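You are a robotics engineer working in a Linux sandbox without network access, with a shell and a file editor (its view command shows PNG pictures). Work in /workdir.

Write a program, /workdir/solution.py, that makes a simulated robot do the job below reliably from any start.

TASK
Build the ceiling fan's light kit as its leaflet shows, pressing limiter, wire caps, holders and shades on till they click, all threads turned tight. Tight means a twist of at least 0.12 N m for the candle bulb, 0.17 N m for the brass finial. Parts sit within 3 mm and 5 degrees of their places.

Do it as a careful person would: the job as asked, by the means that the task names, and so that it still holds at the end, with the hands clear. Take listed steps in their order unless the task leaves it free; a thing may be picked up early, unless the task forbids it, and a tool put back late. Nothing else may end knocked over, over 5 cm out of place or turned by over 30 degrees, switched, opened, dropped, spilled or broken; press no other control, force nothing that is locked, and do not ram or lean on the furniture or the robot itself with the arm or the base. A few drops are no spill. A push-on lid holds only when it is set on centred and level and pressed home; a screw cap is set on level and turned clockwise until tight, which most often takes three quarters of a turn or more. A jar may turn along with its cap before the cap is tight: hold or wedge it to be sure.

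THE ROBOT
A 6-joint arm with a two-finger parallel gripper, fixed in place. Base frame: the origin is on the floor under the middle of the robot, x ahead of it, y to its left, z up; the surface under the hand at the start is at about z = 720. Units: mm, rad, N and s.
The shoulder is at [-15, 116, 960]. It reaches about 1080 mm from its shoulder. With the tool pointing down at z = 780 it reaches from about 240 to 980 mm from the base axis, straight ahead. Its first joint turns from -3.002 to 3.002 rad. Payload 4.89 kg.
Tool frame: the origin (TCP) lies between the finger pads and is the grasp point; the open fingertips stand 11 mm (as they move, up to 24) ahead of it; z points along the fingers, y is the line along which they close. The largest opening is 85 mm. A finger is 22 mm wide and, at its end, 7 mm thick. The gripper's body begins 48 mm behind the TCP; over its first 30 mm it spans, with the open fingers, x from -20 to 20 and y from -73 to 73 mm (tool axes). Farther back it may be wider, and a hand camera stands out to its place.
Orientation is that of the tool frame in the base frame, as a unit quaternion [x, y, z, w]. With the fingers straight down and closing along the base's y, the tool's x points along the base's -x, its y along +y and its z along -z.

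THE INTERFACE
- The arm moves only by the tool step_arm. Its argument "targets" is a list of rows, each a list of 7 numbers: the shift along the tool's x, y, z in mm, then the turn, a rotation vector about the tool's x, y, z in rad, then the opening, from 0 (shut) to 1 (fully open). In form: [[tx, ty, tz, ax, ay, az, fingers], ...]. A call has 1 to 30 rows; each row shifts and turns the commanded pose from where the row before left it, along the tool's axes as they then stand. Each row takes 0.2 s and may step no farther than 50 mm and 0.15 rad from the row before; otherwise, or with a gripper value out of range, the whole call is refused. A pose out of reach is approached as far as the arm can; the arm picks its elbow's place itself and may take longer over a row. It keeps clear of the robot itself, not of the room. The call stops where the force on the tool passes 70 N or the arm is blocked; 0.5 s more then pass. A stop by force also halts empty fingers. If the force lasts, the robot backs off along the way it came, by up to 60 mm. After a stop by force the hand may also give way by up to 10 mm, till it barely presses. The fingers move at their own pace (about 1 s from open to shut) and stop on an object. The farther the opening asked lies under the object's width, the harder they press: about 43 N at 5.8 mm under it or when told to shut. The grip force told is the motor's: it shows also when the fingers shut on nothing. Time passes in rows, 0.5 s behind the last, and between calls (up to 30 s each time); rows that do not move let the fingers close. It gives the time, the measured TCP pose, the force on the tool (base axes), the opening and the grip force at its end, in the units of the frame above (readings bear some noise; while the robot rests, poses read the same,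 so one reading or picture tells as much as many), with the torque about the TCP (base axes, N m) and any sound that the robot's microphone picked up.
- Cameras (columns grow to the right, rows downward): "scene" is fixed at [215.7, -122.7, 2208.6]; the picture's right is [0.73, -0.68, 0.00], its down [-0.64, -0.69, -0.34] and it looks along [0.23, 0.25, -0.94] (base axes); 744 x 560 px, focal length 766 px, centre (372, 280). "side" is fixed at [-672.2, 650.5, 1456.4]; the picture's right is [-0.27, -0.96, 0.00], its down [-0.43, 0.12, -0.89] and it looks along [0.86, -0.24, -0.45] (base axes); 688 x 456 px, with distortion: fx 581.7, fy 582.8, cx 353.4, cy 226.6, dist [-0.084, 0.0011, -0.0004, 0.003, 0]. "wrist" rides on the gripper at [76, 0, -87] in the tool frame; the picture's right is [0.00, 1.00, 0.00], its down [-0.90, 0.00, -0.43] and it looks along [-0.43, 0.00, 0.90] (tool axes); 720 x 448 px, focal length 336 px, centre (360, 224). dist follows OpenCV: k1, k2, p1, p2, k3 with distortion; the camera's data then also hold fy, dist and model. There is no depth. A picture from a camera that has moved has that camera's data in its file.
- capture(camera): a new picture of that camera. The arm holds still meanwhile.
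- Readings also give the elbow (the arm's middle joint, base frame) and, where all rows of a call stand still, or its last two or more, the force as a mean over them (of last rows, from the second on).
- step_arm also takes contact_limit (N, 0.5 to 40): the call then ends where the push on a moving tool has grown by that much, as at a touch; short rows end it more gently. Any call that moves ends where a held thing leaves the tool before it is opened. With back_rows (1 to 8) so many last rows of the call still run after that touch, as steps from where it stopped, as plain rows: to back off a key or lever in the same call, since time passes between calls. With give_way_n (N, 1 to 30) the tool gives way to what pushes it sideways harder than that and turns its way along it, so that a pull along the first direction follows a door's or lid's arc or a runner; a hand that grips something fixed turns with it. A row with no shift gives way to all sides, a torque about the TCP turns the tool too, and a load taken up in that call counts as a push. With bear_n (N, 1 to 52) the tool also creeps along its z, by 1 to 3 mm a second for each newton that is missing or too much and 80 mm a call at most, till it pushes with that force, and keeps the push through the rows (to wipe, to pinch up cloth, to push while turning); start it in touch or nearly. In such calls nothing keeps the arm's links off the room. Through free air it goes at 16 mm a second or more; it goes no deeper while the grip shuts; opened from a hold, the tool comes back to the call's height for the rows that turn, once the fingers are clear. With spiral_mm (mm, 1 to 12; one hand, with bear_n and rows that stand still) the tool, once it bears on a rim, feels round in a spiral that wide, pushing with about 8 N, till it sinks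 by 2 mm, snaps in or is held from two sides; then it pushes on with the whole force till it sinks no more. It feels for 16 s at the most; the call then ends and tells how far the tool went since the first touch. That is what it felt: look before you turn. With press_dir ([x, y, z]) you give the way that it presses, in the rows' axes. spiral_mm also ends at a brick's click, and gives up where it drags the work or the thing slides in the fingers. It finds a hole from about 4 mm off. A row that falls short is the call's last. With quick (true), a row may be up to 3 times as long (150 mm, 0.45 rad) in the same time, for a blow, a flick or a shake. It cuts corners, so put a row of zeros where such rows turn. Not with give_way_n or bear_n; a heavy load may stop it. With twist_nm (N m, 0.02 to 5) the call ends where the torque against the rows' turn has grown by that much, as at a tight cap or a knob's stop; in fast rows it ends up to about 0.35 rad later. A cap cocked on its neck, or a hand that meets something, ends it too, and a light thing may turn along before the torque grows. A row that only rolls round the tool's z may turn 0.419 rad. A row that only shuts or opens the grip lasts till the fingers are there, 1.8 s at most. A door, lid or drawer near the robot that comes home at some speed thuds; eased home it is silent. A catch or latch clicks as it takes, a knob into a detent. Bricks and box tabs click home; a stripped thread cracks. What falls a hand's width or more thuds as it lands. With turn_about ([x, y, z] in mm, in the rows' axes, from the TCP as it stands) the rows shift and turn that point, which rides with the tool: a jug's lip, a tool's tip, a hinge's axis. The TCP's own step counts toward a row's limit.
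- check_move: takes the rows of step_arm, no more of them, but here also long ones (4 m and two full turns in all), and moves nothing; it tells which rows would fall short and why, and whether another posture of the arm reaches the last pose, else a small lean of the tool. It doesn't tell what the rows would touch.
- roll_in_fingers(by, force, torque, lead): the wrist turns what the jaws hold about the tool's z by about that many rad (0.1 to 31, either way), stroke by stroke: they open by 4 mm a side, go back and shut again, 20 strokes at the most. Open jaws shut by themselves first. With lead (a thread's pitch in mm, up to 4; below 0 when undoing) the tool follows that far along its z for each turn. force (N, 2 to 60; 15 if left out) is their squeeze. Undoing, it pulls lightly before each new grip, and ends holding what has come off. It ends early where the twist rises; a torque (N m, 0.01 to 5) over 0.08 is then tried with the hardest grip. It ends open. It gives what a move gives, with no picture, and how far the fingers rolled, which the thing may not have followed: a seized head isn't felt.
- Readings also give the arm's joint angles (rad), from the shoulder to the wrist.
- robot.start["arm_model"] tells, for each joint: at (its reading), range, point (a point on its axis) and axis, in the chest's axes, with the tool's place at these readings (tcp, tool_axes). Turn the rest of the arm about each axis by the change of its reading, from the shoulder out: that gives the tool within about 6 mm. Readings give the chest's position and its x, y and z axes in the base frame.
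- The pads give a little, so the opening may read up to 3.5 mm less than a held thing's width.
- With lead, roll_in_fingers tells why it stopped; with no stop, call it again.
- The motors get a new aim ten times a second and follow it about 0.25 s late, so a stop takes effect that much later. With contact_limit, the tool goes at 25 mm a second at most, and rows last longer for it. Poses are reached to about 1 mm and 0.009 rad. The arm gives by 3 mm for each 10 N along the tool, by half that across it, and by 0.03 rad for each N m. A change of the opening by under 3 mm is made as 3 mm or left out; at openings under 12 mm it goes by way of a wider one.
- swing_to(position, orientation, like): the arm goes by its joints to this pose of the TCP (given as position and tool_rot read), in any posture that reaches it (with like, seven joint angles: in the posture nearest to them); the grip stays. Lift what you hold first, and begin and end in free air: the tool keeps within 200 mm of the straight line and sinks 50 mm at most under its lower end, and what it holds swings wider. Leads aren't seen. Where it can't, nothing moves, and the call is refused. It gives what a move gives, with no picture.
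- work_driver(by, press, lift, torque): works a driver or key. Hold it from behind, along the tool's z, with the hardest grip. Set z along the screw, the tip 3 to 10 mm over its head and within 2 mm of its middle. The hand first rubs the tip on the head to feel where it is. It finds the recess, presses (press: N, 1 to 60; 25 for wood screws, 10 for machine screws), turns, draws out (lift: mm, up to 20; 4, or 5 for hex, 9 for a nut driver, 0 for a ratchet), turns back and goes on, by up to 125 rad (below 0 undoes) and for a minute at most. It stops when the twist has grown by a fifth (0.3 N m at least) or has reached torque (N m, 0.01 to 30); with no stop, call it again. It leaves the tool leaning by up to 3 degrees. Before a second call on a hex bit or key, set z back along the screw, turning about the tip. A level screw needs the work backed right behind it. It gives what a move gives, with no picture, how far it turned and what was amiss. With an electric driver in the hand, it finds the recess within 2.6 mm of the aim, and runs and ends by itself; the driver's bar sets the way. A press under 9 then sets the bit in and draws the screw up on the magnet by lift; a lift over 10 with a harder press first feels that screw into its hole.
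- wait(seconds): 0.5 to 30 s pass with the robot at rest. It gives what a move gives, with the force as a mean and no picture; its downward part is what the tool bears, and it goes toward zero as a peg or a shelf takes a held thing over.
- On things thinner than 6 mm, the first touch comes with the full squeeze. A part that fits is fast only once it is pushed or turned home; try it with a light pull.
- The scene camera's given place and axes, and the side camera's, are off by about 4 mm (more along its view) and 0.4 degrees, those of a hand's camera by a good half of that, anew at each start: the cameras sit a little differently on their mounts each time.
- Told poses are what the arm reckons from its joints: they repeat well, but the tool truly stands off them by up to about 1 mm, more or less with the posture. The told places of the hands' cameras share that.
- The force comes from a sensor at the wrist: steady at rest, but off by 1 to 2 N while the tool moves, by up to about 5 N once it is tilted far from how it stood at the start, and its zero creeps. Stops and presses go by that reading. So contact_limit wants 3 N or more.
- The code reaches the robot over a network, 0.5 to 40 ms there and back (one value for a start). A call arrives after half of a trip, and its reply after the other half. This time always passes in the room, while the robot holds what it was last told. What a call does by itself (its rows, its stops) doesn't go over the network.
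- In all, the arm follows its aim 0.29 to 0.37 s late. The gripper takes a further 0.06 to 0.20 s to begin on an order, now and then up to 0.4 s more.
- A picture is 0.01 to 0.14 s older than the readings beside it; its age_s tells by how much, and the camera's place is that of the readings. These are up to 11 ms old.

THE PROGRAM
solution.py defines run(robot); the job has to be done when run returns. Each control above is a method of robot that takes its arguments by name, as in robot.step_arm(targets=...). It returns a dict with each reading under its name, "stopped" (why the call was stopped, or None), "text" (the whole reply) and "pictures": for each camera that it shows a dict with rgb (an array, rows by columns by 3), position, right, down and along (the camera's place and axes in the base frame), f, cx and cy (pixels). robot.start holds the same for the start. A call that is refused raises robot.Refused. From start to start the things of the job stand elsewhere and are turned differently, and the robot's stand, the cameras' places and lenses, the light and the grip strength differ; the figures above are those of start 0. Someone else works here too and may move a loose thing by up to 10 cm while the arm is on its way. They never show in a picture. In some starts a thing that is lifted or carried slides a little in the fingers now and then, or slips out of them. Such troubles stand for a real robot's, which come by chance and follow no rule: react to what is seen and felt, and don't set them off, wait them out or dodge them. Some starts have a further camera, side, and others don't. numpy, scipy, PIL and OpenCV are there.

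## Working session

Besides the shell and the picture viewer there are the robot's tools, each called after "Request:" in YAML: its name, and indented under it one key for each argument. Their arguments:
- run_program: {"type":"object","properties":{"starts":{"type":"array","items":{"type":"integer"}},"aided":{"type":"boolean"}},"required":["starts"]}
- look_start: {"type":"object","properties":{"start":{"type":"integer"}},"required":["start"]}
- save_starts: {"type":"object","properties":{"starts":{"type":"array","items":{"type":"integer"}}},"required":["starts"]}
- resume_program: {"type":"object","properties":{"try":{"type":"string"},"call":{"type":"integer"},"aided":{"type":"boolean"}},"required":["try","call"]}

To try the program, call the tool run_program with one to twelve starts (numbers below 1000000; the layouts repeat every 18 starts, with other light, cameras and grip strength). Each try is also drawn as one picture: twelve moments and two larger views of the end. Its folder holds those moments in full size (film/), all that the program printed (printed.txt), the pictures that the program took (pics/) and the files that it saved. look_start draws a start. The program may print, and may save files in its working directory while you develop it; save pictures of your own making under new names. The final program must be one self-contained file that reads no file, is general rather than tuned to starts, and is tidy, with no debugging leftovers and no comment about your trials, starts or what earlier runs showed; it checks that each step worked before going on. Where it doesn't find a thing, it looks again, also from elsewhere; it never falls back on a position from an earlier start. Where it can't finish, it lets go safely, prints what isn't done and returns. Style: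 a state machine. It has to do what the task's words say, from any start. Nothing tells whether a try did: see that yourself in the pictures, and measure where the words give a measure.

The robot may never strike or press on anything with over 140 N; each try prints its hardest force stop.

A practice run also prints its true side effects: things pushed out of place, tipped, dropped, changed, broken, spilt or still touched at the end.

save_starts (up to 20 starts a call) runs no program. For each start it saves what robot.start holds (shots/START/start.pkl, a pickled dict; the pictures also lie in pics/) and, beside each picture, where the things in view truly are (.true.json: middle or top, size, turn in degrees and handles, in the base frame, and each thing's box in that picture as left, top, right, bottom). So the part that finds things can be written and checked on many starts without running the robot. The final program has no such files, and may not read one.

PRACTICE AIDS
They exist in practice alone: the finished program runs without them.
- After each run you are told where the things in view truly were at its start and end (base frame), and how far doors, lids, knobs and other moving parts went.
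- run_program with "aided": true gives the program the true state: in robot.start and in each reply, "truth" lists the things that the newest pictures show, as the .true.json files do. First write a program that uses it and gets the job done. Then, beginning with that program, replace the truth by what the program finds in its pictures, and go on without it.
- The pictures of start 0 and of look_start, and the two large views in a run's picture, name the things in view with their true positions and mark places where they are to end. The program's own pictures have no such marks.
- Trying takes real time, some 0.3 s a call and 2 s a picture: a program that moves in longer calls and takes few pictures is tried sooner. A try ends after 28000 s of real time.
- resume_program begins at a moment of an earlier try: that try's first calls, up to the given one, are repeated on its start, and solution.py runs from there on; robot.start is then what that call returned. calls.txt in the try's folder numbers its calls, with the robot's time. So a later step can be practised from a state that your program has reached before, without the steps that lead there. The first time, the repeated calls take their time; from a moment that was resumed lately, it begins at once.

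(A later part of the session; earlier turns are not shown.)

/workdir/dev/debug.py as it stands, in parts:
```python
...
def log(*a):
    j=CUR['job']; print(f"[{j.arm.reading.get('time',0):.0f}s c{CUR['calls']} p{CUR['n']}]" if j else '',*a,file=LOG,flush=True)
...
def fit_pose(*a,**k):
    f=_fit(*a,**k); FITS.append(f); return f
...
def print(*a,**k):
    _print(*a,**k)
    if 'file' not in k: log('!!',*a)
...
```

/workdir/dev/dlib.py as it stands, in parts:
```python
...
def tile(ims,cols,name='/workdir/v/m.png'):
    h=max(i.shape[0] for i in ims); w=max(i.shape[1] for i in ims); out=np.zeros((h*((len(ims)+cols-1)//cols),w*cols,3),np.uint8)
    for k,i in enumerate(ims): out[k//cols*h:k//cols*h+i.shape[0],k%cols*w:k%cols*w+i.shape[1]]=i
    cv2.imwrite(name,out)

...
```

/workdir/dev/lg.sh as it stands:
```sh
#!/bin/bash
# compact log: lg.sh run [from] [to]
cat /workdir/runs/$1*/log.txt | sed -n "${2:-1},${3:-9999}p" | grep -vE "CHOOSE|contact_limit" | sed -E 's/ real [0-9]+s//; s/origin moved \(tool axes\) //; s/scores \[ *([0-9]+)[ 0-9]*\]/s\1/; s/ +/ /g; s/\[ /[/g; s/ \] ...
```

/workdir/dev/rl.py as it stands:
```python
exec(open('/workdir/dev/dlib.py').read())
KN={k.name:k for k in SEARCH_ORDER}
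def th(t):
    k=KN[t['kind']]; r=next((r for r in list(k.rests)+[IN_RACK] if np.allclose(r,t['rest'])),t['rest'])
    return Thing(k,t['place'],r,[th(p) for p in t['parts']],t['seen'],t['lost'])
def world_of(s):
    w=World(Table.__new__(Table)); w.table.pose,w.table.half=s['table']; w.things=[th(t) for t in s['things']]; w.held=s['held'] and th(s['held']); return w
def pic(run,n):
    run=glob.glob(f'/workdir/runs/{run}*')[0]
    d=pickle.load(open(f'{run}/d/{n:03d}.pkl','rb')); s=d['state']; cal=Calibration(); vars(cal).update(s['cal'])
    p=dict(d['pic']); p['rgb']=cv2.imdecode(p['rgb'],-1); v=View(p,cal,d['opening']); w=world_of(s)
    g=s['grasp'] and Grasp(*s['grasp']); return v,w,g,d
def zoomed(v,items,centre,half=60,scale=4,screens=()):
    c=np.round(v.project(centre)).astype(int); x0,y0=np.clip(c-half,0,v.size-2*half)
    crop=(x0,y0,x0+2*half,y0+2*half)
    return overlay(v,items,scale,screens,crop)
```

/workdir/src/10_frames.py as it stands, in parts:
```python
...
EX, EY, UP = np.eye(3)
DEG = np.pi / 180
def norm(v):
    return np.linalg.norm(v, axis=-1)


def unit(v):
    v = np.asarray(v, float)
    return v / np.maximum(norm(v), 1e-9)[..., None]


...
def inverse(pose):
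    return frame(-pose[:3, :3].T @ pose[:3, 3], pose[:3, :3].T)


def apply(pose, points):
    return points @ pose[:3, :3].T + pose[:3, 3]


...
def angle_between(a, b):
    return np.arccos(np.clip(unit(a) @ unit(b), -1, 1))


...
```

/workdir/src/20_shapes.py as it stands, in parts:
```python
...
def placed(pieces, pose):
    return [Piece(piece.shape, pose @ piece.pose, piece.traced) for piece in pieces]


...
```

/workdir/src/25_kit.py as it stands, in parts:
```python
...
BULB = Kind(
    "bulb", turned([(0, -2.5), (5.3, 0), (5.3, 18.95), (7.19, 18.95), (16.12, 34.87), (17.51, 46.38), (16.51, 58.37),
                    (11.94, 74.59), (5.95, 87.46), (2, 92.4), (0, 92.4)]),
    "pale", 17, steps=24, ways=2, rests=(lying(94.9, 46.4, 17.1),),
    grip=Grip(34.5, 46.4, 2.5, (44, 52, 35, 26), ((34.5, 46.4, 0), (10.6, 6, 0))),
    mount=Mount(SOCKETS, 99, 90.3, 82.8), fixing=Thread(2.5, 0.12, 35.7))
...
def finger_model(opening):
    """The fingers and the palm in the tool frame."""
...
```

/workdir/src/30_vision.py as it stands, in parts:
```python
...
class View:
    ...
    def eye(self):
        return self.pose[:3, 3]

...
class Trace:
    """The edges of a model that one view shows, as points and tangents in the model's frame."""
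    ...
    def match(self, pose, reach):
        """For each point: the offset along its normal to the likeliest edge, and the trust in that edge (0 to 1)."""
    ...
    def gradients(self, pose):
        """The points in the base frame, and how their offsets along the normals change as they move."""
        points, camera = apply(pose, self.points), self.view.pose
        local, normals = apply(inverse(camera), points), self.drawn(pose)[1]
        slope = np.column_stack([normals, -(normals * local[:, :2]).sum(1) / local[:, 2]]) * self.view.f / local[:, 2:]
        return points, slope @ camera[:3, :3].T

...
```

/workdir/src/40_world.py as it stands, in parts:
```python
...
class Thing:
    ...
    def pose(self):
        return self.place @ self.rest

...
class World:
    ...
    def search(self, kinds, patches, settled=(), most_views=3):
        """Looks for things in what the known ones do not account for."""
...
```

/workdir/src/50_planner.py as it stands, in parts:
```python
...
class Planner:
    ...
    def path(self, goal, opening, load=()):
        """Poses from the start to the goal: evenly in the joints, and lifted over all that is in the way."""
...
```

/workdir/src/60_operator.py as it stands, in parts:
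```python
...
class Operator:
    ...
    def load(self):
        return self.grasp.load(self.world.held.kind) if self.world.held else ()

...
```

```bash
cd /workdir && n=$(grep -n "not on its seat" runs/033_start1/log.txt | head -1 | cut -d: -f1); W=200 dev/lg.sh 033_start1 $((n-32)) $((n+3)); echo; n=$(grep -n "not on its seat" runs/033_start5/log.txt | head -1 | cut -d: -f1); W=200 dev/lg.sh 033_start5 $((n-32)) $((n+3))
```

```text
c444 p99 feel short -0.1 F [-1.2, -0.9, 0.6]
c446 p99 CARRY bulb
c449 p99 in hand: [-6.9 -0.6 9.6 0.8 -11.2 -0.1] still 0.38 slid 0.60 112 SLID te [-0.3 0.1 -1.9] tilt 1/11
c449 p100 saw fitter [0.3 -0.2 -0.4 0.1 -0.2 0] score 0.58 n906 te [0.3 -0.1 -0.7] tilt 0/0
c451 p100 INSERT bulb
c452 p100 in hand: [-0.2 0.4 0.1 -0.3 -0.1 0.1] still 0.54 slid 0.56 98 te [0.2 -0.4 -1.7] tilt 11/0
c452 p101 saw fitter [0. 0.5 0.1 0 0.1 0.] score 0.56 n990 te [0.2 -0.6 -0.9] tilt 0/0
c455 p101 feel short 15.3 F [-1.4, -0.4, 0.5]
c456 p101 {'bear_n': 11} [613.4, 4.0, 878.7] F [-3.2, 0.4, 9.6] o 32.4 
c460 p101 feel short 14.9 F [-1.5, -1.1, 0.5]
c461 p101 {'bear_n': 11} [612.3, 5.5, 878.3] F [-2.3, 0.7, 9.3] o 32.4 
c465 p101 feel short 15.3 F [-1.3, -0.4, 0.2]
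c466 p101 {'bear_n': 11} [613.5, 2.5, 878.6] F [-2.9, 0.8, 11.8] o 32.4 
c470 p101 feel short 15.2 F [-1.9, -0.7, 0.4]
c471 p101 {'bear_n': 11} [612.0, 3.1, 878.7] F [-2.7, 0.9, 11.9] o 32.4 
c475 p101 feel short 15.1 F [-1.1, -0.9, 0.1]
c476 p101 {'bear_n': 11} [614.2, 4.4, 878.5] F [-2.5, 0.0, 9.0] o 32.4 
c480 p101 feel short 14.5 F [-1.4, 0.0, 0.5]
c481 p101 {'bear_n': 11} [612.1, 8.2, 877.9] F [-2.8, 1.1, 9.2] o 32.4 
c485 p101 feel short 12.3 F [-0.7, -2.6, 0.4]
c486 p101 {'bear_n': 11} [615.2, -1.2, 868.1] F [0.5, -4.5, 2.4] o 32.4 
c489 p101 SCREW bulb
c491 p102 saw fitter [-0.3 -0.5 0.1 -0.1 0.1 0.1] score 0.60 n1206 te [0.4 -0.3 -1.] tilt 0/0
c491 p102 part off home [0 0 6.6] tilt 0.8 [0.18, 0.18, 0.21, 0.2] 98 te [0.6 -6.6 -11.4] tilt 22/1
c491 p102 !! bulb: it is not on its seat
c491 p102 RECOVER bulb
c491 p102 plan bulb [969.9 78.9 737.8] handy w 34 lean 0

c483 p107 saw fitter [-0.9 -0.1 0.5 -0.4 0.6 0.] score 0.58 n720 te [0. 0.5 -0.6] tilt 0/0
c485 p107 INSERT bulb
c486 p107 in hand: [-7.4 -0.8 9.1 1.2 -11. 0.3] still 0.45 slid 0.59 121 SLID te [0.6 0.5 -2.4] tilt 1/11
c486 p108 saw fitter [-0.1 0.3 0.4 0.3 0.2 -0.1] score 0.46 n1139 te [-0.1 0.5 -1.] tilt 0/0
c488 p108 in hand: [0.1 0.1 0. -0.1 0.1 0.] still 0.54 slid 0.60 102 te [0.8 -0.2 -2.1] tilt 11/1
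c488 p109 saw fitter [0.1 0.6 -0.5 0.1 0 0.1] score 0.47 n1042 te [-0.2 0.1 -0.5] tilt 0/0
c491 p109 feel short 15.0 F [-0.4, -0.1, 0.0]
c492 p109 {'bear_n': 11} [427.4, 269.2, 877.5] F [-0.6, -2.0, 10.6] o 32.0 
c496 p109 feel short 14.8 F [-0.6, 0.4, 0.0]
c497 p109 {'bear_n': 11} [428.6, 267.8, 877.3] F [-0.7, -0.9, 10.8] o 32.0 
c501 p109 feel short 15.2 F [-0.3, -0.2, -0.2]
c502 p109 {'bear_n': 11} [425.3, 270.2, 877.9] F [0.5, 0.2, 10.2] o 32.0 
c506 p109 feel short 15.0 F [-0.3, 0.3, -0.3]
c507 p109 {'bear_n': 11} [427.6, 271.0, 877.6] F [-0.7, -1.7, 10.4] o 32.0 
c511 p109 feel short 15.1 F [0.2, 0.1, 0.2]
c512 p109 {'bear_n': 11} [426.0, 267.5, 877.7] F [1.6, 0.7, 9.7] o 32.0 
c516 p109 feel short 14.3 F [-0.7, 0.2, 0.3]
c517 p109 {'bear_n': 11} [430.4, 266.6, 876.8] F [2.0, -0.6, 10.2] o 32.0 
c521 p109 feel short 12.5 F [-1.5, 0.9, 0.4]
c522 p109 {'bear_n': 11} [422.0, 272.7, 865.3] F [-3.9, 2.8, 1.1] o 32.0 
c524 p109 {} [423.6, 271.5, 866.5] F [-0.7, 0.3, -0.6] o 45.5 heard: thud
c525 p109 SCREW bulb
c527 p110 saw fitter [0.8 -1.3 -0.5 -0.3 0 0.5] score 0.59 n1223 te [0. 0. 0.] tilt 0/0
c527 p110 part off home [0. 0.2 9.5] tilt 0.4 [0.18, 0.25, 0.22, 0.29] 104 te [130.2 -89. -9.4] tilt 0/0
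c527 p110 !! bulb: it is not on its seat
c527 p110 RECOVER bulb
c527 p110 SEARCH bulb
```

```bash
cd /workdir && n=$(grep -n "stands too high" runs/033_start6/log.txt | head -1 | cut -d: -f1); W=200 dev/lg.sh 033_start6 $((n-36)) $((n+12)); grep -h SLID runs/033_start*/log.txt | cut -c1-200
```

```text
c307 p73 in hand: [0. 0 0 0.1 0. 0] still 0.53 slid 0.54 411 te [-0.1 1.2 0.7] tilt 0/0
c307 p74 saw fitter [0.5 0.7 0.9 0.6 -0.3 0] score 0.46 n202 te [-0.4 -0.2 -1.4] tilt 0/1
c310 p74 feel short 19.2 F [0.4, 0.1, 0.6]
c311 p74 {'bear_n': 24} [582.1, 95.9, 816.2] F [-4.0, -0.2, 17.9] o 57.2 
c312 p74 {'bear_n': 32} [582.3, 96.0, 808.7] F [-7.1, -0.6, 27.5] o 56.8 heard: snap
c315 p74 CHECK holder
c317 p75 saw fitter [-0.4 -0.1 -0.6 -0.2 0.3 0.1] score 0.53 n899 te [-0.3 -0.3 -0.8] tilt 0/1
c317 p75 part off home [-0.2 0.3 0.4] tilt 0.4 [0.67, 0.66, 0.64, 0.4, 0.33, 0.29] 224 te [-0.5 -0.7 0.6] tilt 0/1
c317 p75 plan holder [930.7 -119. 730.7] seat w 58 lean 0
c317 p75 FETCH holder
c319 p76 saw holder [-0.2 0 -0.1 0.2 0.2 1.] score 0.54 n322 te [-0.6 0. -0.6] tilt 0/0
c322 p77 saw holder [-0.2 0 -0.1 0 0. 5.] score 0.54 n349 te [-0.3 0. -0.4] tilt 0/0
c324 p77 feel short 1.1 F [0.1, -0.6, 0.2]
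c326 p77 CARRY holder
c328 p77 in hand: [0.1 0.1 0.5 0.2 0.5 0.] still 0.52 slid 0.53 413 te [1.3 -0.1 0.7] tilt 1/1
c328 p78 saw fitter [0.3 -0.5 0.1 -0.5 0.1 0.] score 0.59 n508 te [-0.7 -0.5 -0.9] tilt 0/0
c330 p78 INSERT holder
c331 p78 in hand: [0. 0. 0. 0 0 0.] still 0.48 slid 0.49 413 te [1.3 0.5 0.3] tilt 1/0
c331 p79 saw fitter [1. 0.4 0.6 0.2 -0.6 0.] score 0.46 n243 te [-0.9 -0.6 -1.5] tilt 0/1
c334 p79 feel short 20.4 F [-0.8, -0.2, 0.5]
c335 p79 {'bear_n': 24} [476.5, 214.2, 818.0] F [-7.8, 0.0, 16.7] o 57.2 
c336 p79 {'bear_n': 32} [477.1, 214.2, 812.9] F [-8.1, -2.0, 29.2] o 56.8 
c337 p79 {'bear_n': 39} [478.8, 214.9, 802.9] F [-3.2, 0.0, 27.0] o 56.0 
c338 p79 {'bear_n': 45} [479.5, 214.7, 785.7] F [1.9, -0.4, 21.4] o 55.6 
c339 p79 {'bear_n': 50} [479.2, 214.9, 780.7] F [-5.8, -2.0, 49.9] o 58.8 
c342 p79 SNAP holder
c344 p80 saw fitter [-0.7 -0.2 -0.9 -0.2 0.5 0.1] score 0.51 n999 te [-0.8 -0.8 -0.6] tilt 0/0
c344 p80 part off home [-0.2 -0.3 2.3] tilt 1.0 [0.43, 0.44, 0.44, 0.28, 0.29, 0.29] 227 te [-2.5 -0.6 3.2] tilt 16/1
c347 p81 saw fitter [1.9 -0.1 -0.1 0. -0.4 -0.3] score 0.40 n604 te [-2.3 -0.6 -0.5] tilt 0/1
c349 p81 feel short 12.4 F [0.9, -0.8, 1.1]
c349 p81 !! holder: it stands too high to be pressed on
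c349 p81 RECOVER holder
c350 p81 SNAP holder
c352 p82 saw fitter [-1.2 0.2 0.1 -0.1 0.2 0.3] score 0.50 n999 te [-1.3 -0.8 -0.6] tilt 0/0
c352 p82 part off home [-0.2 -0.4 2.9] tilt 1.2 [0.44, 0.45, 0.44, 0.31, 0.28, 0.3] 226 te [-2.8 -0.7 3.] tilt 16/1
c355 p83 saw fitter [0.4 0.3 0.2 0.2 0.1 -0.1] score 0.42 n608 te [-1.8 -0.9 -0.7] tilt 0/0
c357 p83 feel short 10.9 F [0.6, -0.2, 0.8]
c357 p83 !! holder: it stands too high to be pressed on
c357 p83 RECOVER holder
c358 p83 SNAP holder
[105s c48 p19]    in hand: origin moved (tool axes) [-0.6  0.   1.4 -0.1  0.6  0.4] still 0.56 slid 0.72 52 SLID 
[142s c64 p22]    in hand: origin moved (tool axes) [ 0.1  0.1  1.1 -0.1  1.1  0.3] still 0.70 slid 0.83 52 SLID 
[200s c91 p28]    in hand: origin moved (tool axes) [-0.1  0.   0.  -0.   0.2  0.2] still 0.63 slid 0.75 21 SLID truth-est [ 0.2 -0.3  0.4] tilt 0/0
[262s c120 p34]    in hand: origin moved (tool axes) [-0.2  0.  -0.1 -0.   0.3  0.1] still 0.62 slid 0.78 20 SLID truth-est [-0.4 -0.1  1.1] tilt 1/0
[268s c123 p35]    in hand: origin moved (tool axes) [-0.1 -0.   0.1  0.   0.   0. ] still 0.59 slid 0.75 20 SLID truth-est [ 0.2 -0.1  0.8] tilt 0/0
[1206s c432 p96]    in hand: origin moved (tool axes) [-0.5  0.   1.9 -0.  -0.5  0. ] still 0.43 slid 0.56 7 SLID truth-est [ 0.1  0.8 -0. ] tilt 94/94
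[1255s c449 p99]    in hand: origin moved (tool axes) [ -6.9  -0.6   9.6   0.8 -11.2  -0.1] still 0.38 slid 0.60 112 SLID truth-est [-0.3  0.1 -1.9] tilt 1/11
[109s c48 p19]    in hand: origin moved (tool axes) [-0.4  0.   1.3 -0.   0.7  0. ] still 0.63 slid 0.75 51 SLID 
[990s c369 p82]    in hand: origin moved (tool axes) [-0.8  0.1  2.1  0.3 -0.3  0.7] still 0.55 slid 0.71 122 SLID truth-est [1.4 0.4 0. ] tilt 1/1
[1156s c410 p90]    in hand: origin moved (tool axes) [-4.1  0.1  6.9  0.  -6.9  0.2] still 0.44 slid 0.57 130 SLID truth-est [ 1.2 -0.7 -1.8] tilt 0/7
[1401s c499 p102]    in hand: origin moved (tool axes) [-1.2 -0.1  2.6  0.6 -1.2  0.9] still 0.45 slid 0.67 108 SLID truth-est [-0.3 -0.   0.7] tilt 1/1
[1686s c606 p123]    in hand: origin moved (tool axes) [-0.6  0.8  0.2 -0.5  0.3 -0.9] still 0.38 slid 0.59 343 SLID truth-est [1.4 0.1 1. ] tilt 1/1
[1749s c640 p130]    in hand: origin moved (tool axes) [ 0.1  1.3  0.7 -0.8  0.5 -0.7] still 0.43 slid 0.71 343 SLID truth-est [0.8 0.6 0.4] tilt 1/1
[156s c72 p24]    in hand: origin moved (tool axes) [-1.8 -0.2  2.9  0.3 -8.4  0.7] still 0.69 slid 0.86 38 SLID truth-est [ 2.1 -0.2 -2.8] tilt 96/96
[1228s c444 p98]    in hand: origin moved (tool axes) [ -6.5  -0.1   8.8   0.1 -10.   -0.2] still 0.50 slid 0.63 110 SLID truth-est [-0.  -0.1 -1.2] tilt 0/10
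[194s c91 p28]    in hand: origin moved (tool axes) [-0.  -0.1  0.6  0.1 -1.3  0.1] still 0.68 slid 0.84 18 SLID truth-est [ 0.1  0.1 -0.2] tilt 2/2
[254s c120 p34]    in hand: origin moved (tool axes) [-2.1  0.1  2.6  0.1 -6.7 -0.6] still 0.22 slid 0.64 44 SLID truth-est [ 2.3  0.  -2.2] tilt 105/103
[114s c52 p20]    in hand: origin moved (tool axes) [-0.1  0.   0.2 -0.   1.7  0. ] still 0.57 slid 0.74 52 SLID 
[119s c55 p21]    in hand: origin moved (tool axes) [ 0.1  0.   0.3 -0.   1.3 -0.1] still 0.65 slid 0.78 52 SLID 
[254s c122 p35]    in hand: origin moved (tool axes) [-0.6  0.2  1.4  0.1 -0.1  1.6] still 0.75 slid 0.88 64 SLID truth-est [ 1.4 -0.1 -1.5] tilt 96/96
[295s c140 p39]    in hand: origin moved (tool axes) [-0.6 -0.   0.7  0.  -1.1  0. ] still 0.55 slid 0.68 17 SLID truth-est [ 0.7 -0.2 -0.4] tilt 0/1
[1363s c486 p107]    in hand: origin moved (tool axes) [ -7.4  -0.8   9.1   1.2 -11.    0.3] still 0.45 slid 0.59 121 SLID truth-est [ 0.6  0.5 -2.4] tilt 1/11
[165s c71 p25]    in hand: origin moved (tool axes) [-0.9  0.   1.8  0.  -0.5 -0.2] still 0.48 slid 0.66 52 SLID 
[216s c95 p30]    in hand: origin moved (tool axes) [-0.3  0.2 -0.3 -0.4  0.1 -0.1] still 0.64 slid 0.79 21 SLID truth-est [ 0.1 -0.4  0.6] tilt 1/0
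[222s c98 p31]    in hand: origin moved (tool axes) [-0.1  0.1  0.1 -0.2 -0.   0.1] still 0.61 slid 0.74 21 SLID truth-est [ 0.  -1.6  0.8] tilt 1/0
```

```bash
cd /workdir && cat > /tmp/a.py <<'E'
exec(open('/workdir/dev/rl.py').read())
ims=[]
for run,n in (('033_start1',100),('033_start5',108)):
    v,w,g,d=pic(run,n); t=v.tool
    for G in (d['before'],g.tool):
        pads=placed(finger_model(d['opening']-2.5),t)
        P=t@inverse(G)
        ims.append(zoomed(v,[(BULB.pieces,P)],apply(P,BULB.middle),half=110,scale=3,screens=pads))
tile(ims,2)
E
python3 /tmp/a.py
```

```text
(no output)
```

View /workdir/v/m.png

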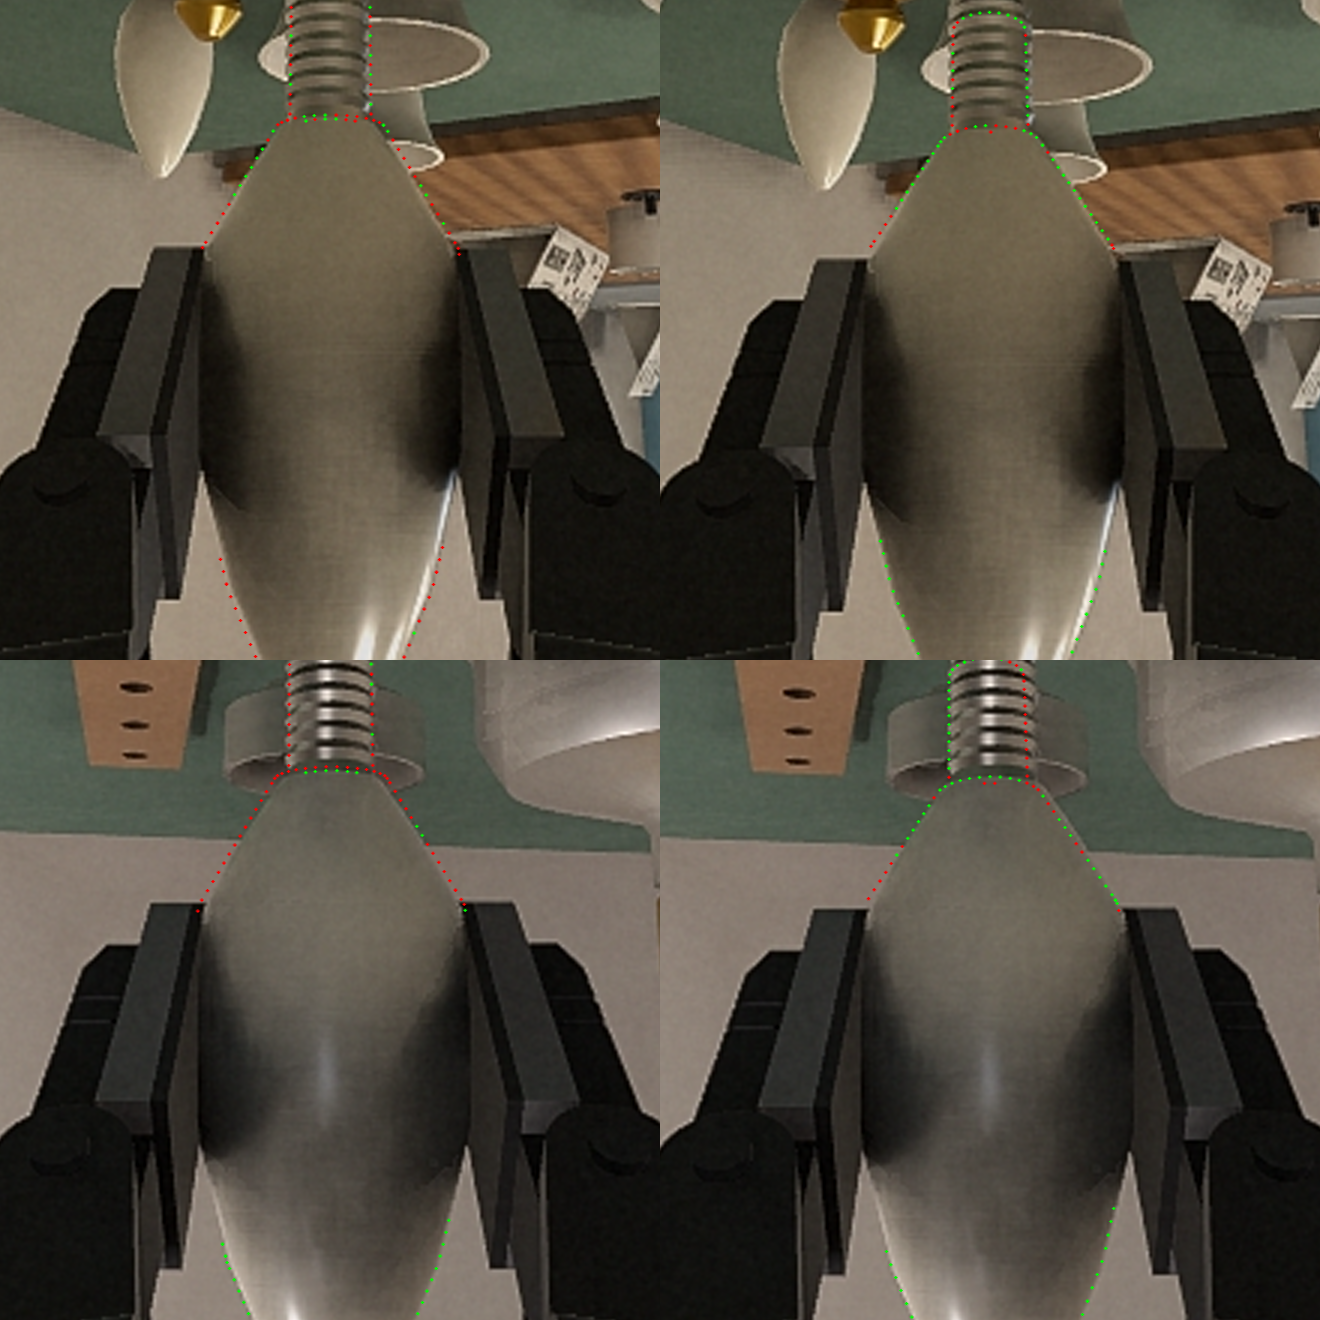

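```bash
cd /workdir && cat > dev/hands.py <<'E'
exec(open('/workdir/dev/rl.py').read())
def holds(runs,name):
    """in-hand pictures: (run,n,pick-based grasp tool)"""
    out=[]
    for run in runs:
        base=None; prev=None
        for f in sorted(glob.glob(f'/workdir/runs/{run}/d/*.pkl')):
            d=pickle.load(open(f,'rb')); s=d['state']; h=s['held']
            if not h: base=None; continue
            if base is None: base=d['before']
            if h['kind']==name: out.append((run,int(f[-7:-4]),base))
    return out
RUNS=[f'033_start{s}' for s in range(1,7)]
E
cat > /tmp/a.py <<'E'
exec(open('/workdir/dev/hands.py').read())
K=KN[sys.argv[1]]; R=[]
for run,n,G in holds(RUNS,K.name):
    v,w,g,d=pic(run,n); t=v.tool; pads=placed(finger_model(d['opening']-2.5),t)
    f=fit_pose([v],placed(K.pieces,inverse(G)),t,(0.15,0.5,0.15,.01,.002,.02),pads,(3,2,1.5,1.5),t[:3,:3]); P=f.pose@inverse(G)
    tr=Trace(v,K.pieces,P,pads,spacing=2)
    if len(tr)<10: continue
    o,tw=tr.match(P,3.0); pts,sl=tr.gradients(P); sl=sl@P[:3,:3]; p=tr.points; rad=unit(p*(1,1,0)); sr=(sl*rad).sum(1); sz=sl[:,2]
    ring=np.abs(tr.tangents[:,2])<1e-6
    for a in zip(p[:,2],norm(p[:,:2]),o,sr,sz,tw,ring): R.append(a)
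R=np.array(R); sil=R[(R[:,6]==0)&(R[:,5]>.4)]
for z in np.arange(-4,96,float(sys.argv[2])):
    m=(sil[:,0]>=z)&(sil[:,0]<z+float(sys.argv[2]))
    if m.sum()>10: e=sil[m,2]/sil[m,3]; print(f'z {sil[m,0].mean():.1f} r {sil[m,1].mean():.2f} dr {np.median(e):+.2f} iqr {np.subtract(*np.percentile(e,[75,25])):.2f} n{m.sum()}')
rg=R[(R[:,6]==1)&(R[:,5]>.4)]
for z,r in sorted({(round(a,1),round(b,1)) for a,b in rg[:,:2]}):
    m=(np.abs(rg[:,0]-z)<.06)&(np.abs(rg[:,1]-r)<.06); A=rg[m][:,3:5]; b=rg[m][:,2]; w=np.ones(len(b))
    for _ in range(5): x=np.linalg.solve(A.T*w@A+np.eye(2),A.T*w@b); w=1/(1+((b-A@x)/.6)**2)
    print('ring',z,r,'dr,dz',x,'n',m.sum(),'w',w.mean().round(2))
E
python3 /tmp/a.py bulb 3; python3 /tmp/a.py "wire cap" 3;  python3 /tmp/a.py finial 3
```

```text
z -1.8 r 1.56 dr -0.12 iqr 1.78 n393
z 0.3 r 4.74 dr +0.03 iqr 0.66 n547
z 3.6 r 5.30 dr +0.09 iqr 0.36 n308
z 6.5 r 5.30 dr +0.08 iqr 0.37 n360
z 9.6 r 5.30 dr +0.07 iqr 0.38 n337
z 12.6 r 5.30 dr +0.06 iqr 0.42 n312
z 15.5 r 5.30 dr +0.02 iqr 0.38 n328
z 19.1 r 7.03 dr -0.36 iqr 0.51 n247
z 21.7 r 8.71 dr -0.27 iqr 0.36 n381
z 24.5 r 10.33 dr -0.04 iqr 0.34 n435
z 27.6 r 12.04 dr -0.01 iqr 0.33 n425
z 30.6 r 13.73 dr -0.16 iqr 0.41 n443
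z 33.4 r 15.30 dr -0.40 iqr 0.45 n369
z 36.5 r 16.31 dr +0.00 iqr 0.29 n229
z 39.3 r 16.66 dr +0.12 iqr 0.43 n181
z 42.3 r 17.02 dr -0.06 iqr 0.25 n51
z 45.3 r 17.36 dr -0.13 iqr 0.27 n22
z 48.8 r 17.31 dr -0.11 iqr 0.26 n23
z 51.8 r 17.06 dr -0.13 iqr 0.11 n31
z 54.6 r 16.83 dr -0.09 iqr 0.08 n71
z 57.6 r 16.56 dr -0.05 iqr 0.14 n68
z 60.7 r 15.84 dr -0.16 iqr 0.22 n100
z 63.6 r 15.04 dr -0.08 iqr 0.13 n191
z 66.5 r 14.22 dr -0.09 iqr 0.24 n257
z 69.5 r 13.38 dr -0.07 iqr 0.26 n317
z 72.4 r 12.56 dr -0.06 iqr 0.19 n346
z 75.4 r 11.54 dr -0.10 iqr 0.26 n397
z 78.6 r 10.09 dr -0.07 iqr 0.22 n410
z 81.5 r 8.74 dr -0.05 iqr 0.28 n307
z 84.3 r 7.40 dr -0.01 iqr 0.21 n203
z 87.1 r 6.07 dr +0.01 iqr 0.13 n71
z 90.3 r 3.68 dr +0.02 iqr 0.07 n40
ring 0.0 5.3 dr,dz [-0.1   0.12] n 677 w 0.55
ring 19.0 5.3 dr,dz [ 0.76 -0.47] n 395 w 0.5
ring 19.0 7.2 dr,dz [-0.72 -0.33] n 1020 w 0.52
ring 34.9 16.1 dr,dz [-0.11  0.43] n 110 w 0.69
ring 46.4 17.5 dr,dz [-0.16 -0.21] n 4 w 0.61
ring 58.4 16.5 dr,dz [-0.14  0.02] n 37 w 0.76
ring 74.6 11.9 dr,dz [ 0.02 -0.39] n 79 w 0.69
ring 87.5 5.9 dr,dz [ 0.11 -0.1 ] n 28 w 0.77
ring 87.5 6.0 dr,dz [ 0.11 -0.1 ] n 28 w 0.77
ring 92.4 2.0 dr,dz [-0.16 -0.02] n 28 w 0.72
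z 0.5 r 7.47 dr -0.07 iqr 0.28 n21
z 3.3 r 7.28 dr -0.17 iqr 0.11 n16
z 6.5 r 7.06 dr -0.10 iqr 0.17 n16
z 9.4 r 6.86 dr -0.09 iqr 0.14 n12
z 12.4 r 6.66 dr +0.02 iqr 0.45 n36
z 15.5 r 6.45 dr -0.04 iqr 0.50 n36
z 18.6 r 6.23 dr -0.04 iqr 0.39 n36
z 20.9 r 6.08 dr -0.07 iqr 0.37 n21
ring 0.0 3.8 dr,dz [ 0.05 -0.04] n 88 w 0.92
ring 0.0 7.5 dr,dz [-0.06  0.07] n 677 w 0.7
ring 11.0 3.8 dr,dz [0.03 0.48] n 10 w 0.81
ring 22.0 6.0 dr,dz [ 0.05 -0.43] n 317 w 0.51
z 1.0 r 9.52 dr +0.04 iqr 0.53 n88
z 2.8 r 11.55 dr -0.24 iqr 0.34 n61
z 6.5 r 12.05 dr +0.02 iqr 0.07 n18
z 9.4 r 12.05 dr -0.03 iqr 0.09 n20
z 12.6 r 12.05 dr -0.02 iqr 0.14 n20
z 15.7 r 12.05 dr +0.04 iqr 0.59 n20
z 19.1 r 10.19 dr +0.10 iqr 0.50 n107
z 21.3 r 6.83 dr +0.00 iqr 0.53 n135
z 24.5 r 6.82 dr +0.02 iqr 0.39 n103
z 27.4 r 7.74 dr +0.26 iqr 0.44 n111
z 30.4 r 6.29 dr +0.31 iqr 0.33 n140
z 33.2 r 3.98 dr +0.20 iqr 0.40 n110
ring 0.0 8.2 dr,dz [0.32 0.06] n 234 w 0.74
ring 2.8 12.0 dr,dz [-0.24 -0.04] n 561 w 0.68
ring 2.8 12.1 dr,dz [-0.24 -0.04] n 561 w 0.68
ring 18.1 12.0 dr,dz [ 0.09 -0.14] n 531 w 0.56
ring 18.1 12.1 dr,dz [ 0.09 -0.14] n 531 w 0.56
ring 21.5 5.8 dr,dz [0.14 0.43] n 36 w 0.58
ring 28.2 8.1 dr,dz [0.12 0.16] n 409 w 0.46
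ring 34.5 2.9 dr,dz [-0.12  0.32] n 183 w 0.53
```

```bash
cd /workdir && cat > dev/slides.py <<'E'
exec(open('/workdir/dev/hands.py').read())
TN={'finial':'brass finial','cover':'hub cover','holder':'shade holder','bulb':'candle bulb','shade':'glass shade','wire cap':'wire cap','limiter':'wattage limiter'}
np.set_printoptions(precision=1)
runs=sorted(os.path.basename(p) for a in sys.argv[1:] for p in glob.glob(f'/workdir/runs/{a}*'))
for name in TN:
    K=KN[name]; E=[]
    for run,n,G in holds(runs,name):
        d=pickle.load(open(f'/workdir/runs/{run}/d/{n:03d}.pkl','rb')); t=d['tool']; P=t@inverse(G); m=apply(P,K.middle)
        c=[q for q in d['truth'] or [] if q['name']==TN[name]]
        if not c: continue
        q=min(c,key=lambda q:norm(q['centre']-m)); e=(q['centre']-m)@t[:3,:3]; dt=q['tilt']-angle_between(P[:3,2],UP)/DEG
        if norm(e)>60: continue
        E.append(np.r_[e,dt])
        if norm(e)>3.2 or abs(dt)>2.5: print('  ',run,n,name,e,'tilt',q['tilt'],round(dt,1),'down in tool',-t[2,:3])
    if E: print(name,len(E),'mean',np.mean(E,0),'sd',np.std(E,0))
E
python3 dev/slides.py 033
```

```text
cover 12 mean [ 0.6  0.1  0.8 -0.3] sd [0.4 0.5 0.5 0.1]
holder 50 mean [ 0.2  0.   0.8 -0. ] sd [0.6 0.5 0.5 0.4]
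   033_start4 107 bulb [-0.2  0.2  2.3] tilt 3 2.9 down in tool [ 0.8 -0.   0.6]
bulb 52 mean [-0.1  0.   1.1  0. ] sd [0.6 0.4 0.8 0.6]
shade 24 mean [ 0.1  0.2  0.8 -0. ] sd [0.6 0.5 0.6 0.5]
   033_start4 35 wire cap [-0.4 -0.   1.5] tilt 105 8.4 down in tool [-0.2 -0.   1. ]
wire cap 32 mean [-0.  -0.1  0.8  0.7] sd [0.4 0.5 0.7 1.6]
```

```bash
cd /workdir && cat > dev/ev.py <<'E'
import re,sys,glob
for p in sorted(q for a in sys.argv[1:] for q in glob.glob(f'/workdir/runs/{a}*/log.txt')):
    print('==',p.split('/')[-2])
    for i,l in enumerate(open(p),1):
        l=re.sub(r' +',' ',l.strip()); show=any(k in l for k in ('LOST','NEW','other ','!!','pop','thud','crack','left the tool'))
        if 'left the tool' in l and "'contact" not in l and ' o 85' in l: show=False
        m=re.search(r'saw (\w[\w ]*) \[([^\]]*)\]',l)
        if m:
            v=list(map(float,m.group(2).split())); show|=(v[0]**2+v[1]**2)**.5>3 or (abs(v[5])>2 and m.group(1) in('fitter','bulb','limiter'))
        if show: print(i,l[:170].replace('truth-est','te'))
E
python3 dev/ev.py 033
```

```text
== 033_start1
3 [5s c1 p0] !! fitter: the arm did not get where it was sent
90 [307s c145 p41] saw cover LOST score 0.05 n288 te [80.7 7.8 -0.5] tilt 0/0
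93 [311s c147 p42] other cover moved [861.3 -57.8 747.5] [940.5 -50.1 747.9] score 0.05 n288
126 [395s c186 p51] saw finial [ 5.7 1. 0.1 0.1 0. -0.1] score 0.58 n88
345 [1317s c491 p102] !! bulb: it is not on its seat
360 [1359s c509 p106] saw bulb [ 6.9 1.2 -0. 0. 0. 2. ] score 0.82 n70 te [ 0.4 0.4 -2. ] tilt 94/95
366 [1384s c520 p108] step_arm {'contact_limit': 6} [610.0, 2.5, 882.3] F [-1.9, -0.8, 0.1] o 32.4 heard: thud
388 [1520s c547 p112] !! bulb: the arm did not get where it was sent
393 [1521s c548 p112] !! bulb: the arm did not get where it was sent
398 [1522s c549 p112] !! bulb: the arm did not get where it was sent
403 [1522s c550 p112] !! bulb: the arm did not get where it was sent
408 [1523s c551 p112] !! bulb: the arm did not get where it was sent
413 [1524s c552 p112] !! bulb: the arm did not get where it was sent
== 033_start2
103 [338s c165 p44] other holder LOST [786.9 116.9 731.1] [786.9 116.9 731.1] score 0.50 n100
107 [342s c167 p45] other holder moved [786.9 116.9 731.1] [787. 117.6 731.3] score 0.50 n100
136 [590s c213 p52] other holder LOST [787.4 118.5 731.2] [787.4 118.5 731.2] score 0.52 n107
140 [594s c215 p53] other holder moved [787.4 118.5 731.2] [786.9 117.6 731.3] score 0.52 n107
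318 [1317s c466 p95] saw fitter LOST score 0.29 n777 te [ 8. -0.7 -1.1] tilt 0/0
320 [1317s c466 p95] !! bulb: the fitter is not where it was
324 [1324s c469 p96] other fitter moved [546. 155.7 792.1] [553.8 155.1 792.4] score 0.29 n777
342 [1378s c490 p101] saw bulb [ 5.7 -4.4 0.2 -0. 0. 5. ] score 0.35 n68 te [ 0.4 0.7 -2.8] tilt 94/95
475 [1787s c663 p136] !! The light kit is built.
== 033_start3
165 [671s c252 p61] saw holder [-49.8 88.4 -0.1 0. -0.3 -3.9] score 0.04 n341 te [ 2.9 -0.6 -0.5] tilt 0/0
251 [968s c366 p83] saw fitter LOST score 0.27 n915 te [ 0.5 7.8 -1.4] tilt 0/0
253 [968s c366 p83] !! bulb: the fitter is not where it was
257 [982s c371 p85] other fitter moved [522.5 239.2 792.4] [523. 248.7 790.7] score 0.27 n915
303 [1198s c433 p97] saw bulb [ 0.3 -5.5 -0.2 -0. 0. -1.1] score 0.77 n86 te [ 1.4 1. -1.7] tilt 94/95
333 [1280s c482 p100] !! bulb: it does not go into its seat
370 [1454s c544 p105] saw fitter [ 6.2 0. 0.8 0.3 -0. -1.7] score 0.34 n1025 te [ 1.6 0.3 -1.6] tilt 0/0
385 [1503s c562 p109] saw bulb [-6.8 1.7 -0. -0. 0. 1.3] score 0.79 n69 te [ 0.5 1.1 -1.8] tilt 94/95
484 [1849s c699 p135] step_arm {} [517.8, 135.0, 910.8] F [-0.7, 1.0, -0.9] o 84.8 stopped in row 3: the held thing left the tool; the commanded pose is now the measured one
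510 [1906s c732 p142] step_arm {} [419.9, 259.1, 912.0] F [-0.4, 0.9, -0.2] o 84.8 stopped in row 3: the held thing left the tool; the commanded pose is now the measured one
517 [1913s c737 p144] !! The light kit is built.
== 033_start4
210 [756s c303 p70] !! holder: the arm did not get where it was sent
215 [757s c305 p71] saw holder [44.6 45.9 -0.5 0.1 0. 1.6] score 0.04 n326 te [-0.9 -1.4 -0.4] tilt 0/0
301 [1173s c430 p94] saw fitter [-4.2 -1.5 -0.9 -0.5 -0.1 -2.2] score 0.42 n913 te [-1.1 0.9 -0.5] tilt 0/0
343 [1360s c487 p105] saw bulb [-3.8 2.1 -0.5 -0.2 0.1 0.6] score 0.80 n133 te [-0.2 0.1 -1.7] tilt 94/95
441 [1702s c623 p131] step_arm {} [573.9, 131.7, 913.9] F [-0.9, -0.5, -0.8] o 84.9 stopped in row 4: the held thing left the tool; the commanded pose is now the measured one
474 [1769s c661 p140] !! The light kit is built.
== 033_start5
3 [11s c4 p1] !! fitter: the arm did not get where it was sent
226 [776s c325 p76] other bulb LOST [ 753.2 -214.9 737.3] [ 753.2 -214.9 737.3]
227 [776s c325 p76] other bulb LOST [ 687.3 -141.9 737.5] [ 687.3 -141.9 737.5] score 0.79 n128
228 [776s c325 p76] NEW bulb [ 739.3 -284.7 737.4]
254 [936s c364 p83] other bulb moved [ 753.2 -214.9 737.3] [ 752.9 -215.1 737.4]
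255 [936s c364 p83] other bulb moved [ 687.3 -141.9 737.5] [ 687. -141.7 737.4] score 0.79 n128
324 [1333s c474 p105] saw bulb [ 6.7 -1.3 0.1 -0. 0. -1.8] score 0.81 n70 te [ 0.2 0.2 -1.4] tilt 94/95
356 [1412s c524 p109] step_arm {} [423.6, 271.5, 866.5] F [-0.7, 0.3, -0.6] o 45.5 heard: thud
361 [1418s c527 p110] !! bulb: it is not on its seat
366 [1426s c530 p111] !! bulb: the arm did not get where it was sent
371 [1432s c533 p112] !! bulb: the arm did not get where it was sent
376 [1438s c536 p113] !! bulb: the arm did not get where it was sent
381 [1444s c539 p114] !! bulb: the arm did not get where it was sent
386 [1449s c542 p115] !! bulb: the arm did not get where it was sent
== 033_start6
6 [88s c38 p18] saw limiter [ -39. -40.7 0.2 -0.1 -0.1 -179.4] score 0.02 n96
10 [90s c40 p19] saw limiter [-2.6 -2. 0.2 0. -0.1 -1.1] score 0.71 n77
137 [440s c203 p54] saw finial [ 4. 3.7 0.1 -0. -0. 0.3] score 0.48 n86
248 [864s c349 p81] !! holder: it stands too high to be pressed on
257 [876s c357 p83] !! holder: it stands too high to be pressed on
266 [888s c365 p85] !! holder: it stands too high to be pressed on
275 [901s c373 p87] !! holder: it stands too high to be pressed on
284 [914s c381 p89] !! holder: it stands too high to be pressed on
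293 [926s c389 p91] !! holder: it stands too high to be pressed on
```

```bash
cd /workdir && W=180 dev/lg.sh 033_start2 288 320; echo; W=180 dev/lg.sh 033_start3 232 253; echo;  W=180 dev/lg.sh 033_start3 312 372 | grep -v "feel short"
```

```text
c413 p92 saw fitter [-0.1 1. -0.1 0.2 0.2 0.4] score 0.47 n1052 te [0.8 0. -0.7] tilt 0/0
c416 p92 feel short 16.7 F [1.3, 2.4, 0.8]
c417 p92 {'bear_n': 11} [543.5, 30.1, 876.6] F [0.8, 4.2, 11.2] o 34.3 
c421 p92 feel short 16.1 F [1.3, 2.5, 0.8]
c422 p92 {'bear_n': 11} [544.6, 31.7, 876.1] F [0.2, 4.4, 11.2] o 34.3 
c426 p92 feel short 16.4 F [1.9, 2.2, 0.3]
c427 p92 {'bear_n': 11} [542.7, 28.5, 876.4] F [2.0, 3.1, 10.6] o 34.3 
c431 p92 feel short 16.5 F [1.3, 2.6, 0.6]
c432 p92 {'bear_n': 11} [542.3, 30.5, 876.4] F [0.5, 3.6, 11.0] o 34.3 
c436 p92 feel short 16.4 F [1.2, 2.8, 1.0]
c437 p92 {'bear_n': 11} [545.5, 29.9, 876.3] F [0.5, 4.2, 11.0] o 34.3 
c441 p92 feel short 13.7 F [1.6, 4.0, 0.8]
c442 p92 {'bear_n': 11} [545.2, 35.8, 868.0] F [3.0, 7.5, 1.1] o 34.3 
c445 p92 SCREW bulb
c447 p93 saw fitter [-0.2 -0.2 0.2 0.1 0.2 -0.1] score 0.61 n1003 te [0.9 0.3 -0.9] tilt 0/0
c447 p93 part off home [-0.1 -0.1 7.1] tilt 0.3 [0.86, 0.9, 0.9, 0.9] 97 te [-0.4 0.3 -0.4] tilt 0/0
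c450 p94 saw fitter [-0.1 -0.1 0.2 -0.1 0. 0.] score 0.61 n924 te [1. 0.3 -1.1] tilt 0/0
c452 p94 feel short -0.3 F [-0.7, -0.7, 0.5]
c453 p94 roll_in_fingers {'by': 12.566370614359172, 'force': 15, 'torque': 0.08, 'lead': 2.5} [547.1, 43.4, 866.2] F [-0.8, -1.0, -0.4] o 48.0 fingers rolled: 12.566 | strokes: 5
c454 p94 roll_in_fingers {'by': 12.566370614359172, 'force': 15, 'torque': 0.08, 'lead': 2.5} [547.1, 44.1, 864.9] F [-0.7, -0.8, 0.1] o 48.4 fingers rolled: 5.812 | strokes: 4 | s
c457 p94 {'bear_n': 15} [547.2, 44.1, 865.0] F [-4.2, 0.0, 15.4] o 33.7 
c462 p94 twists [0.0, -0.01, -0.03, 0.15, 0.15, 0.18, 0.2, 0.08] True
c464 p94 CHECK bulb
c466 p95 saw fitter LOST score 0.29 n777 te [8. -0.7 -1.1] tilt 0/0
c466 p95 part off home [36.4 177.2 -81.8] tilt 0.2 [0.21, 0.19] 65 te [-30.9 4.4 81.7] tilt 0/0
c466 p95 !! bulb: the fitter is not where it was

c335 p78 CARRY bulb
c337 p78 in hand: [-0.3 0.2 0.1 -0.2 -0.1 0.1] still 0.58 slid 0.62 127 te [0.3 -0.4 0.9] tilt 0/0
c337 p79 saw fitter [-0.5 0.1 1.3 0. 0.5 -0.1] score 0.61 n833 te [-0.1 0.2 -1.6] tilt 0/0
c339 p79 INSERT bulb
c340 p79 in hand: [0. -0.1 0 0.1 0. -0.1] still 0.55 slid 0.56 127 te [-0.2 -0.5 1.7] tilt 0/0
c340 p80 saw fitter [-0.2 -0.2 -0.4 0 -0.1 0.1] score 0.57 n1075 te [0.2 0.3 -1.1] tilt 0/0
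c343 p80 feel short 6.9 F [6.4, 2.5, -1.2]
c345 p80 SCREW bulb
c347 p81 saw fitter [-0.5 0.4 0.4 -0.1 0.1 0.] score 0.66 n1004 te [0.6 0.8 -1.5] tilt 0/0
c347 p81 part off home [0.1 0. 7.2] tilt 0.0 [0.72, 0.74, 0.81, 0.8] 99 te [0.4 0.8 -0.9] tilt 0/0
c350 p82 saw fitter [0.2 -0.1 -0.2 0 0 0.] score 0.67 n988 te [0.5 0.8 -1.4] tilt 0/0
c352 p82 feel short 0.2 F [-0.8, 1.1, 0.2]
c353 p82 roll_in_fingers {'by': 12.566370614359172, 'force': 15, 'torque': 0.08, 'lead': 2.5} [634.9, 240.8, 865.6] F [-0.6, 0.9, -0.7] o 48.0 fingers rolled: 12.566 | strokes: 5
c354 p82 roll_in_fingers {'by': 12.566370614359172, 'force': 15, 'torque': 0.08, 'lead': 2.5} [634.8, 241.2, 864.0] F [-0.6, 0.8, -0.5] o 48.0 fingers rolled: 5.637 | strokes: 4 | 
c357 p82 {'bear_n': 15} [634.9, 241.3, 864.2] F [-4.5, 0.4, 15.3] o 33.2 
c362 p82 twists [0.01, 0.0, -0.03, 0.14, 0.17, 0.19, 0.2, 0.06] True
c364 p82 CHECK bulb
c366 p83 saw fitter LOST score 0.27 n915 te [0.5 7.8 -1.4] tilt 0/0
c366 p83 part off home [-94.2 -130.5 -83.5] tilt 0.2 [0.15, 0.17, 0.18, 0.24] 65 te [159.1 29.5 82.4] tilt 0/0
c366 p83 !! bulb: the fitter is not where it was

c451 p100 {'bear_n': 11} [513.7, 123.6, 878.7] F [1.8, 1.5, 9.2] o 32.5 
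c456 p100 {'bear_n': 11} [514.2, 125.7, 878.5] F [-0.6, 3.4, 10.1] o 32.5 
c461 p100 {'bear_n': 11} [512.8, 121.3, 878.9] F [-0.7, 2.9, 10.3] o 32.5 
c466 p100 {'bear_n': 11} [511.9, 124.4, 879.2] F [2.5, 2.3, 9.0] o 32.5 
c471 p100 {'bear_n': 11} [514.7, 123.0, 878.8] F [-0.3, 2.4, 9.4] o 32.5 
c476 p100 {'bear_n': 11} [515.0, 127.4, 878.1] F [-0.6, 2.5, 10.0] o 32.5 
c481 p100 {'bear_n': 11} [512.5, 119.8, 879.2] F [-0.3, 2.1, 10.1] o 32.5 
c482 p100 !! bulb: it does not go into its seat
c482 p100 RECOVER bulb
c483 p100 CARRY bulb
c485 p100 in hand: [-0.1 0.3 0.1 -0.2 0 0.2] still 0.52 slid 0.54 100 te [0.1 -0.1 -0.6] tilt 10/0
c485 p101 saw fitter [0 0.1 0.3 0.2 0 0] score 0.61 n886 te [0.9 0.9 -1.2] tilt 0/0
c487 p101 INSERT bulb
c488 p101 in hand: [0 0.1 0. -0.1 0 0.1] still 0.47 slid 0.49 100 te [0. 0 -1.] tilt 10/0
c488 p102 saw fitter [0.2 0.2 -0.2 -0.1 0 0] score 0.55 n961 te [0.7 0.6 -1.] tilt 0/0
c492 p102 {'bear_n': 11} [516.7, 122.1, 878.9] F [-0.8, 2.8, 9.9] o 32.5 
c497 p102 {'bear_n': 11} [517.1, 125.4, 878.7] F [-0.5, 3.2, 9.7] o 32.5 
c502 p102 {'bear_n': 11} [516.6, 120.8, 879.2] F [-0.3, 3.6, 9.4] o 32.5 
c507 p102 {'bear_n': 11} [514.9, 122.6, 878.9] F [-0.1, 3.3, 9.8] o 32.5 
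c512 p102 {'bear_n': 11} [517.9, 123.0, 878.8] F [-0.4, 2.2, 10.3] o 32.5 
c517 p102 {'bear_n': 11} [516.7, 127.9, 870.4] F [1.1, 3.6, 4.7] o 32.5 
c520 p102 SCREW bulb
c522 p103 saw fitter [-0.1 -0.2 -0.3 0. 0. 0.1] score 0.69 n998 te [0.7 -0.2 -0.7] tilt 0/0
c522 p103 part off home [0 0 6.9] tilt 0.3 [0.91, 0.94, 0.94, 0.93] 97 te [0.5 0.6 0.1] tilt 0/0
c525 p104 saw fitter [-0.2 -0.3 0.2 -0.1 0.1 0.] score 0.68 n922 te [0.9 -0.1 -0.9] tilt 0/0
c528 p104 roll_in_fingers {'by': 12.566370614359172, 'force': 15, 'torque': 0.08, 'lead': 2.5} [517.5, 134.8, 865.4] F [-0.1, 1.4, -0.5] o 47.6 fingers rolled: 12.566 | strokes: 5
c529 p104 roll_in_fingers {'by': 12.566370614359172, 'force': 15, 'torque': 0.08, 'lead': 2.5} [517.7, 134.8, 863.9] F [-1.0, 0.8, -0.7] o 46.8 fingers rolled: 5.637 | strokes: 4 |
c532 p104 {'bear_n': 15} [517.8, 134.8, 864.1] F [-4.8, 0.7, 14.8] o 33.5 
c539 p104 twists [0.02, 0.02, 0.06, 0.15, 0.17, 0.18, 0.19, 0.2, 0.23, 0.2] True
c541 p104 CHECK bulb
c544 p105 saw fitter [6.2 0. 0.8 0.3 0 -1.7] score 0.34 n1025 te [1.6 0.3 -1.6] tilt 0/0
c544 p105 part off home [-0.3 -0.3 -1.1] tilt 2.3 [0.79, 0.77, 0.76, 0.68] 56 te [0.1 0.6 0.5] tilt 0/2
```

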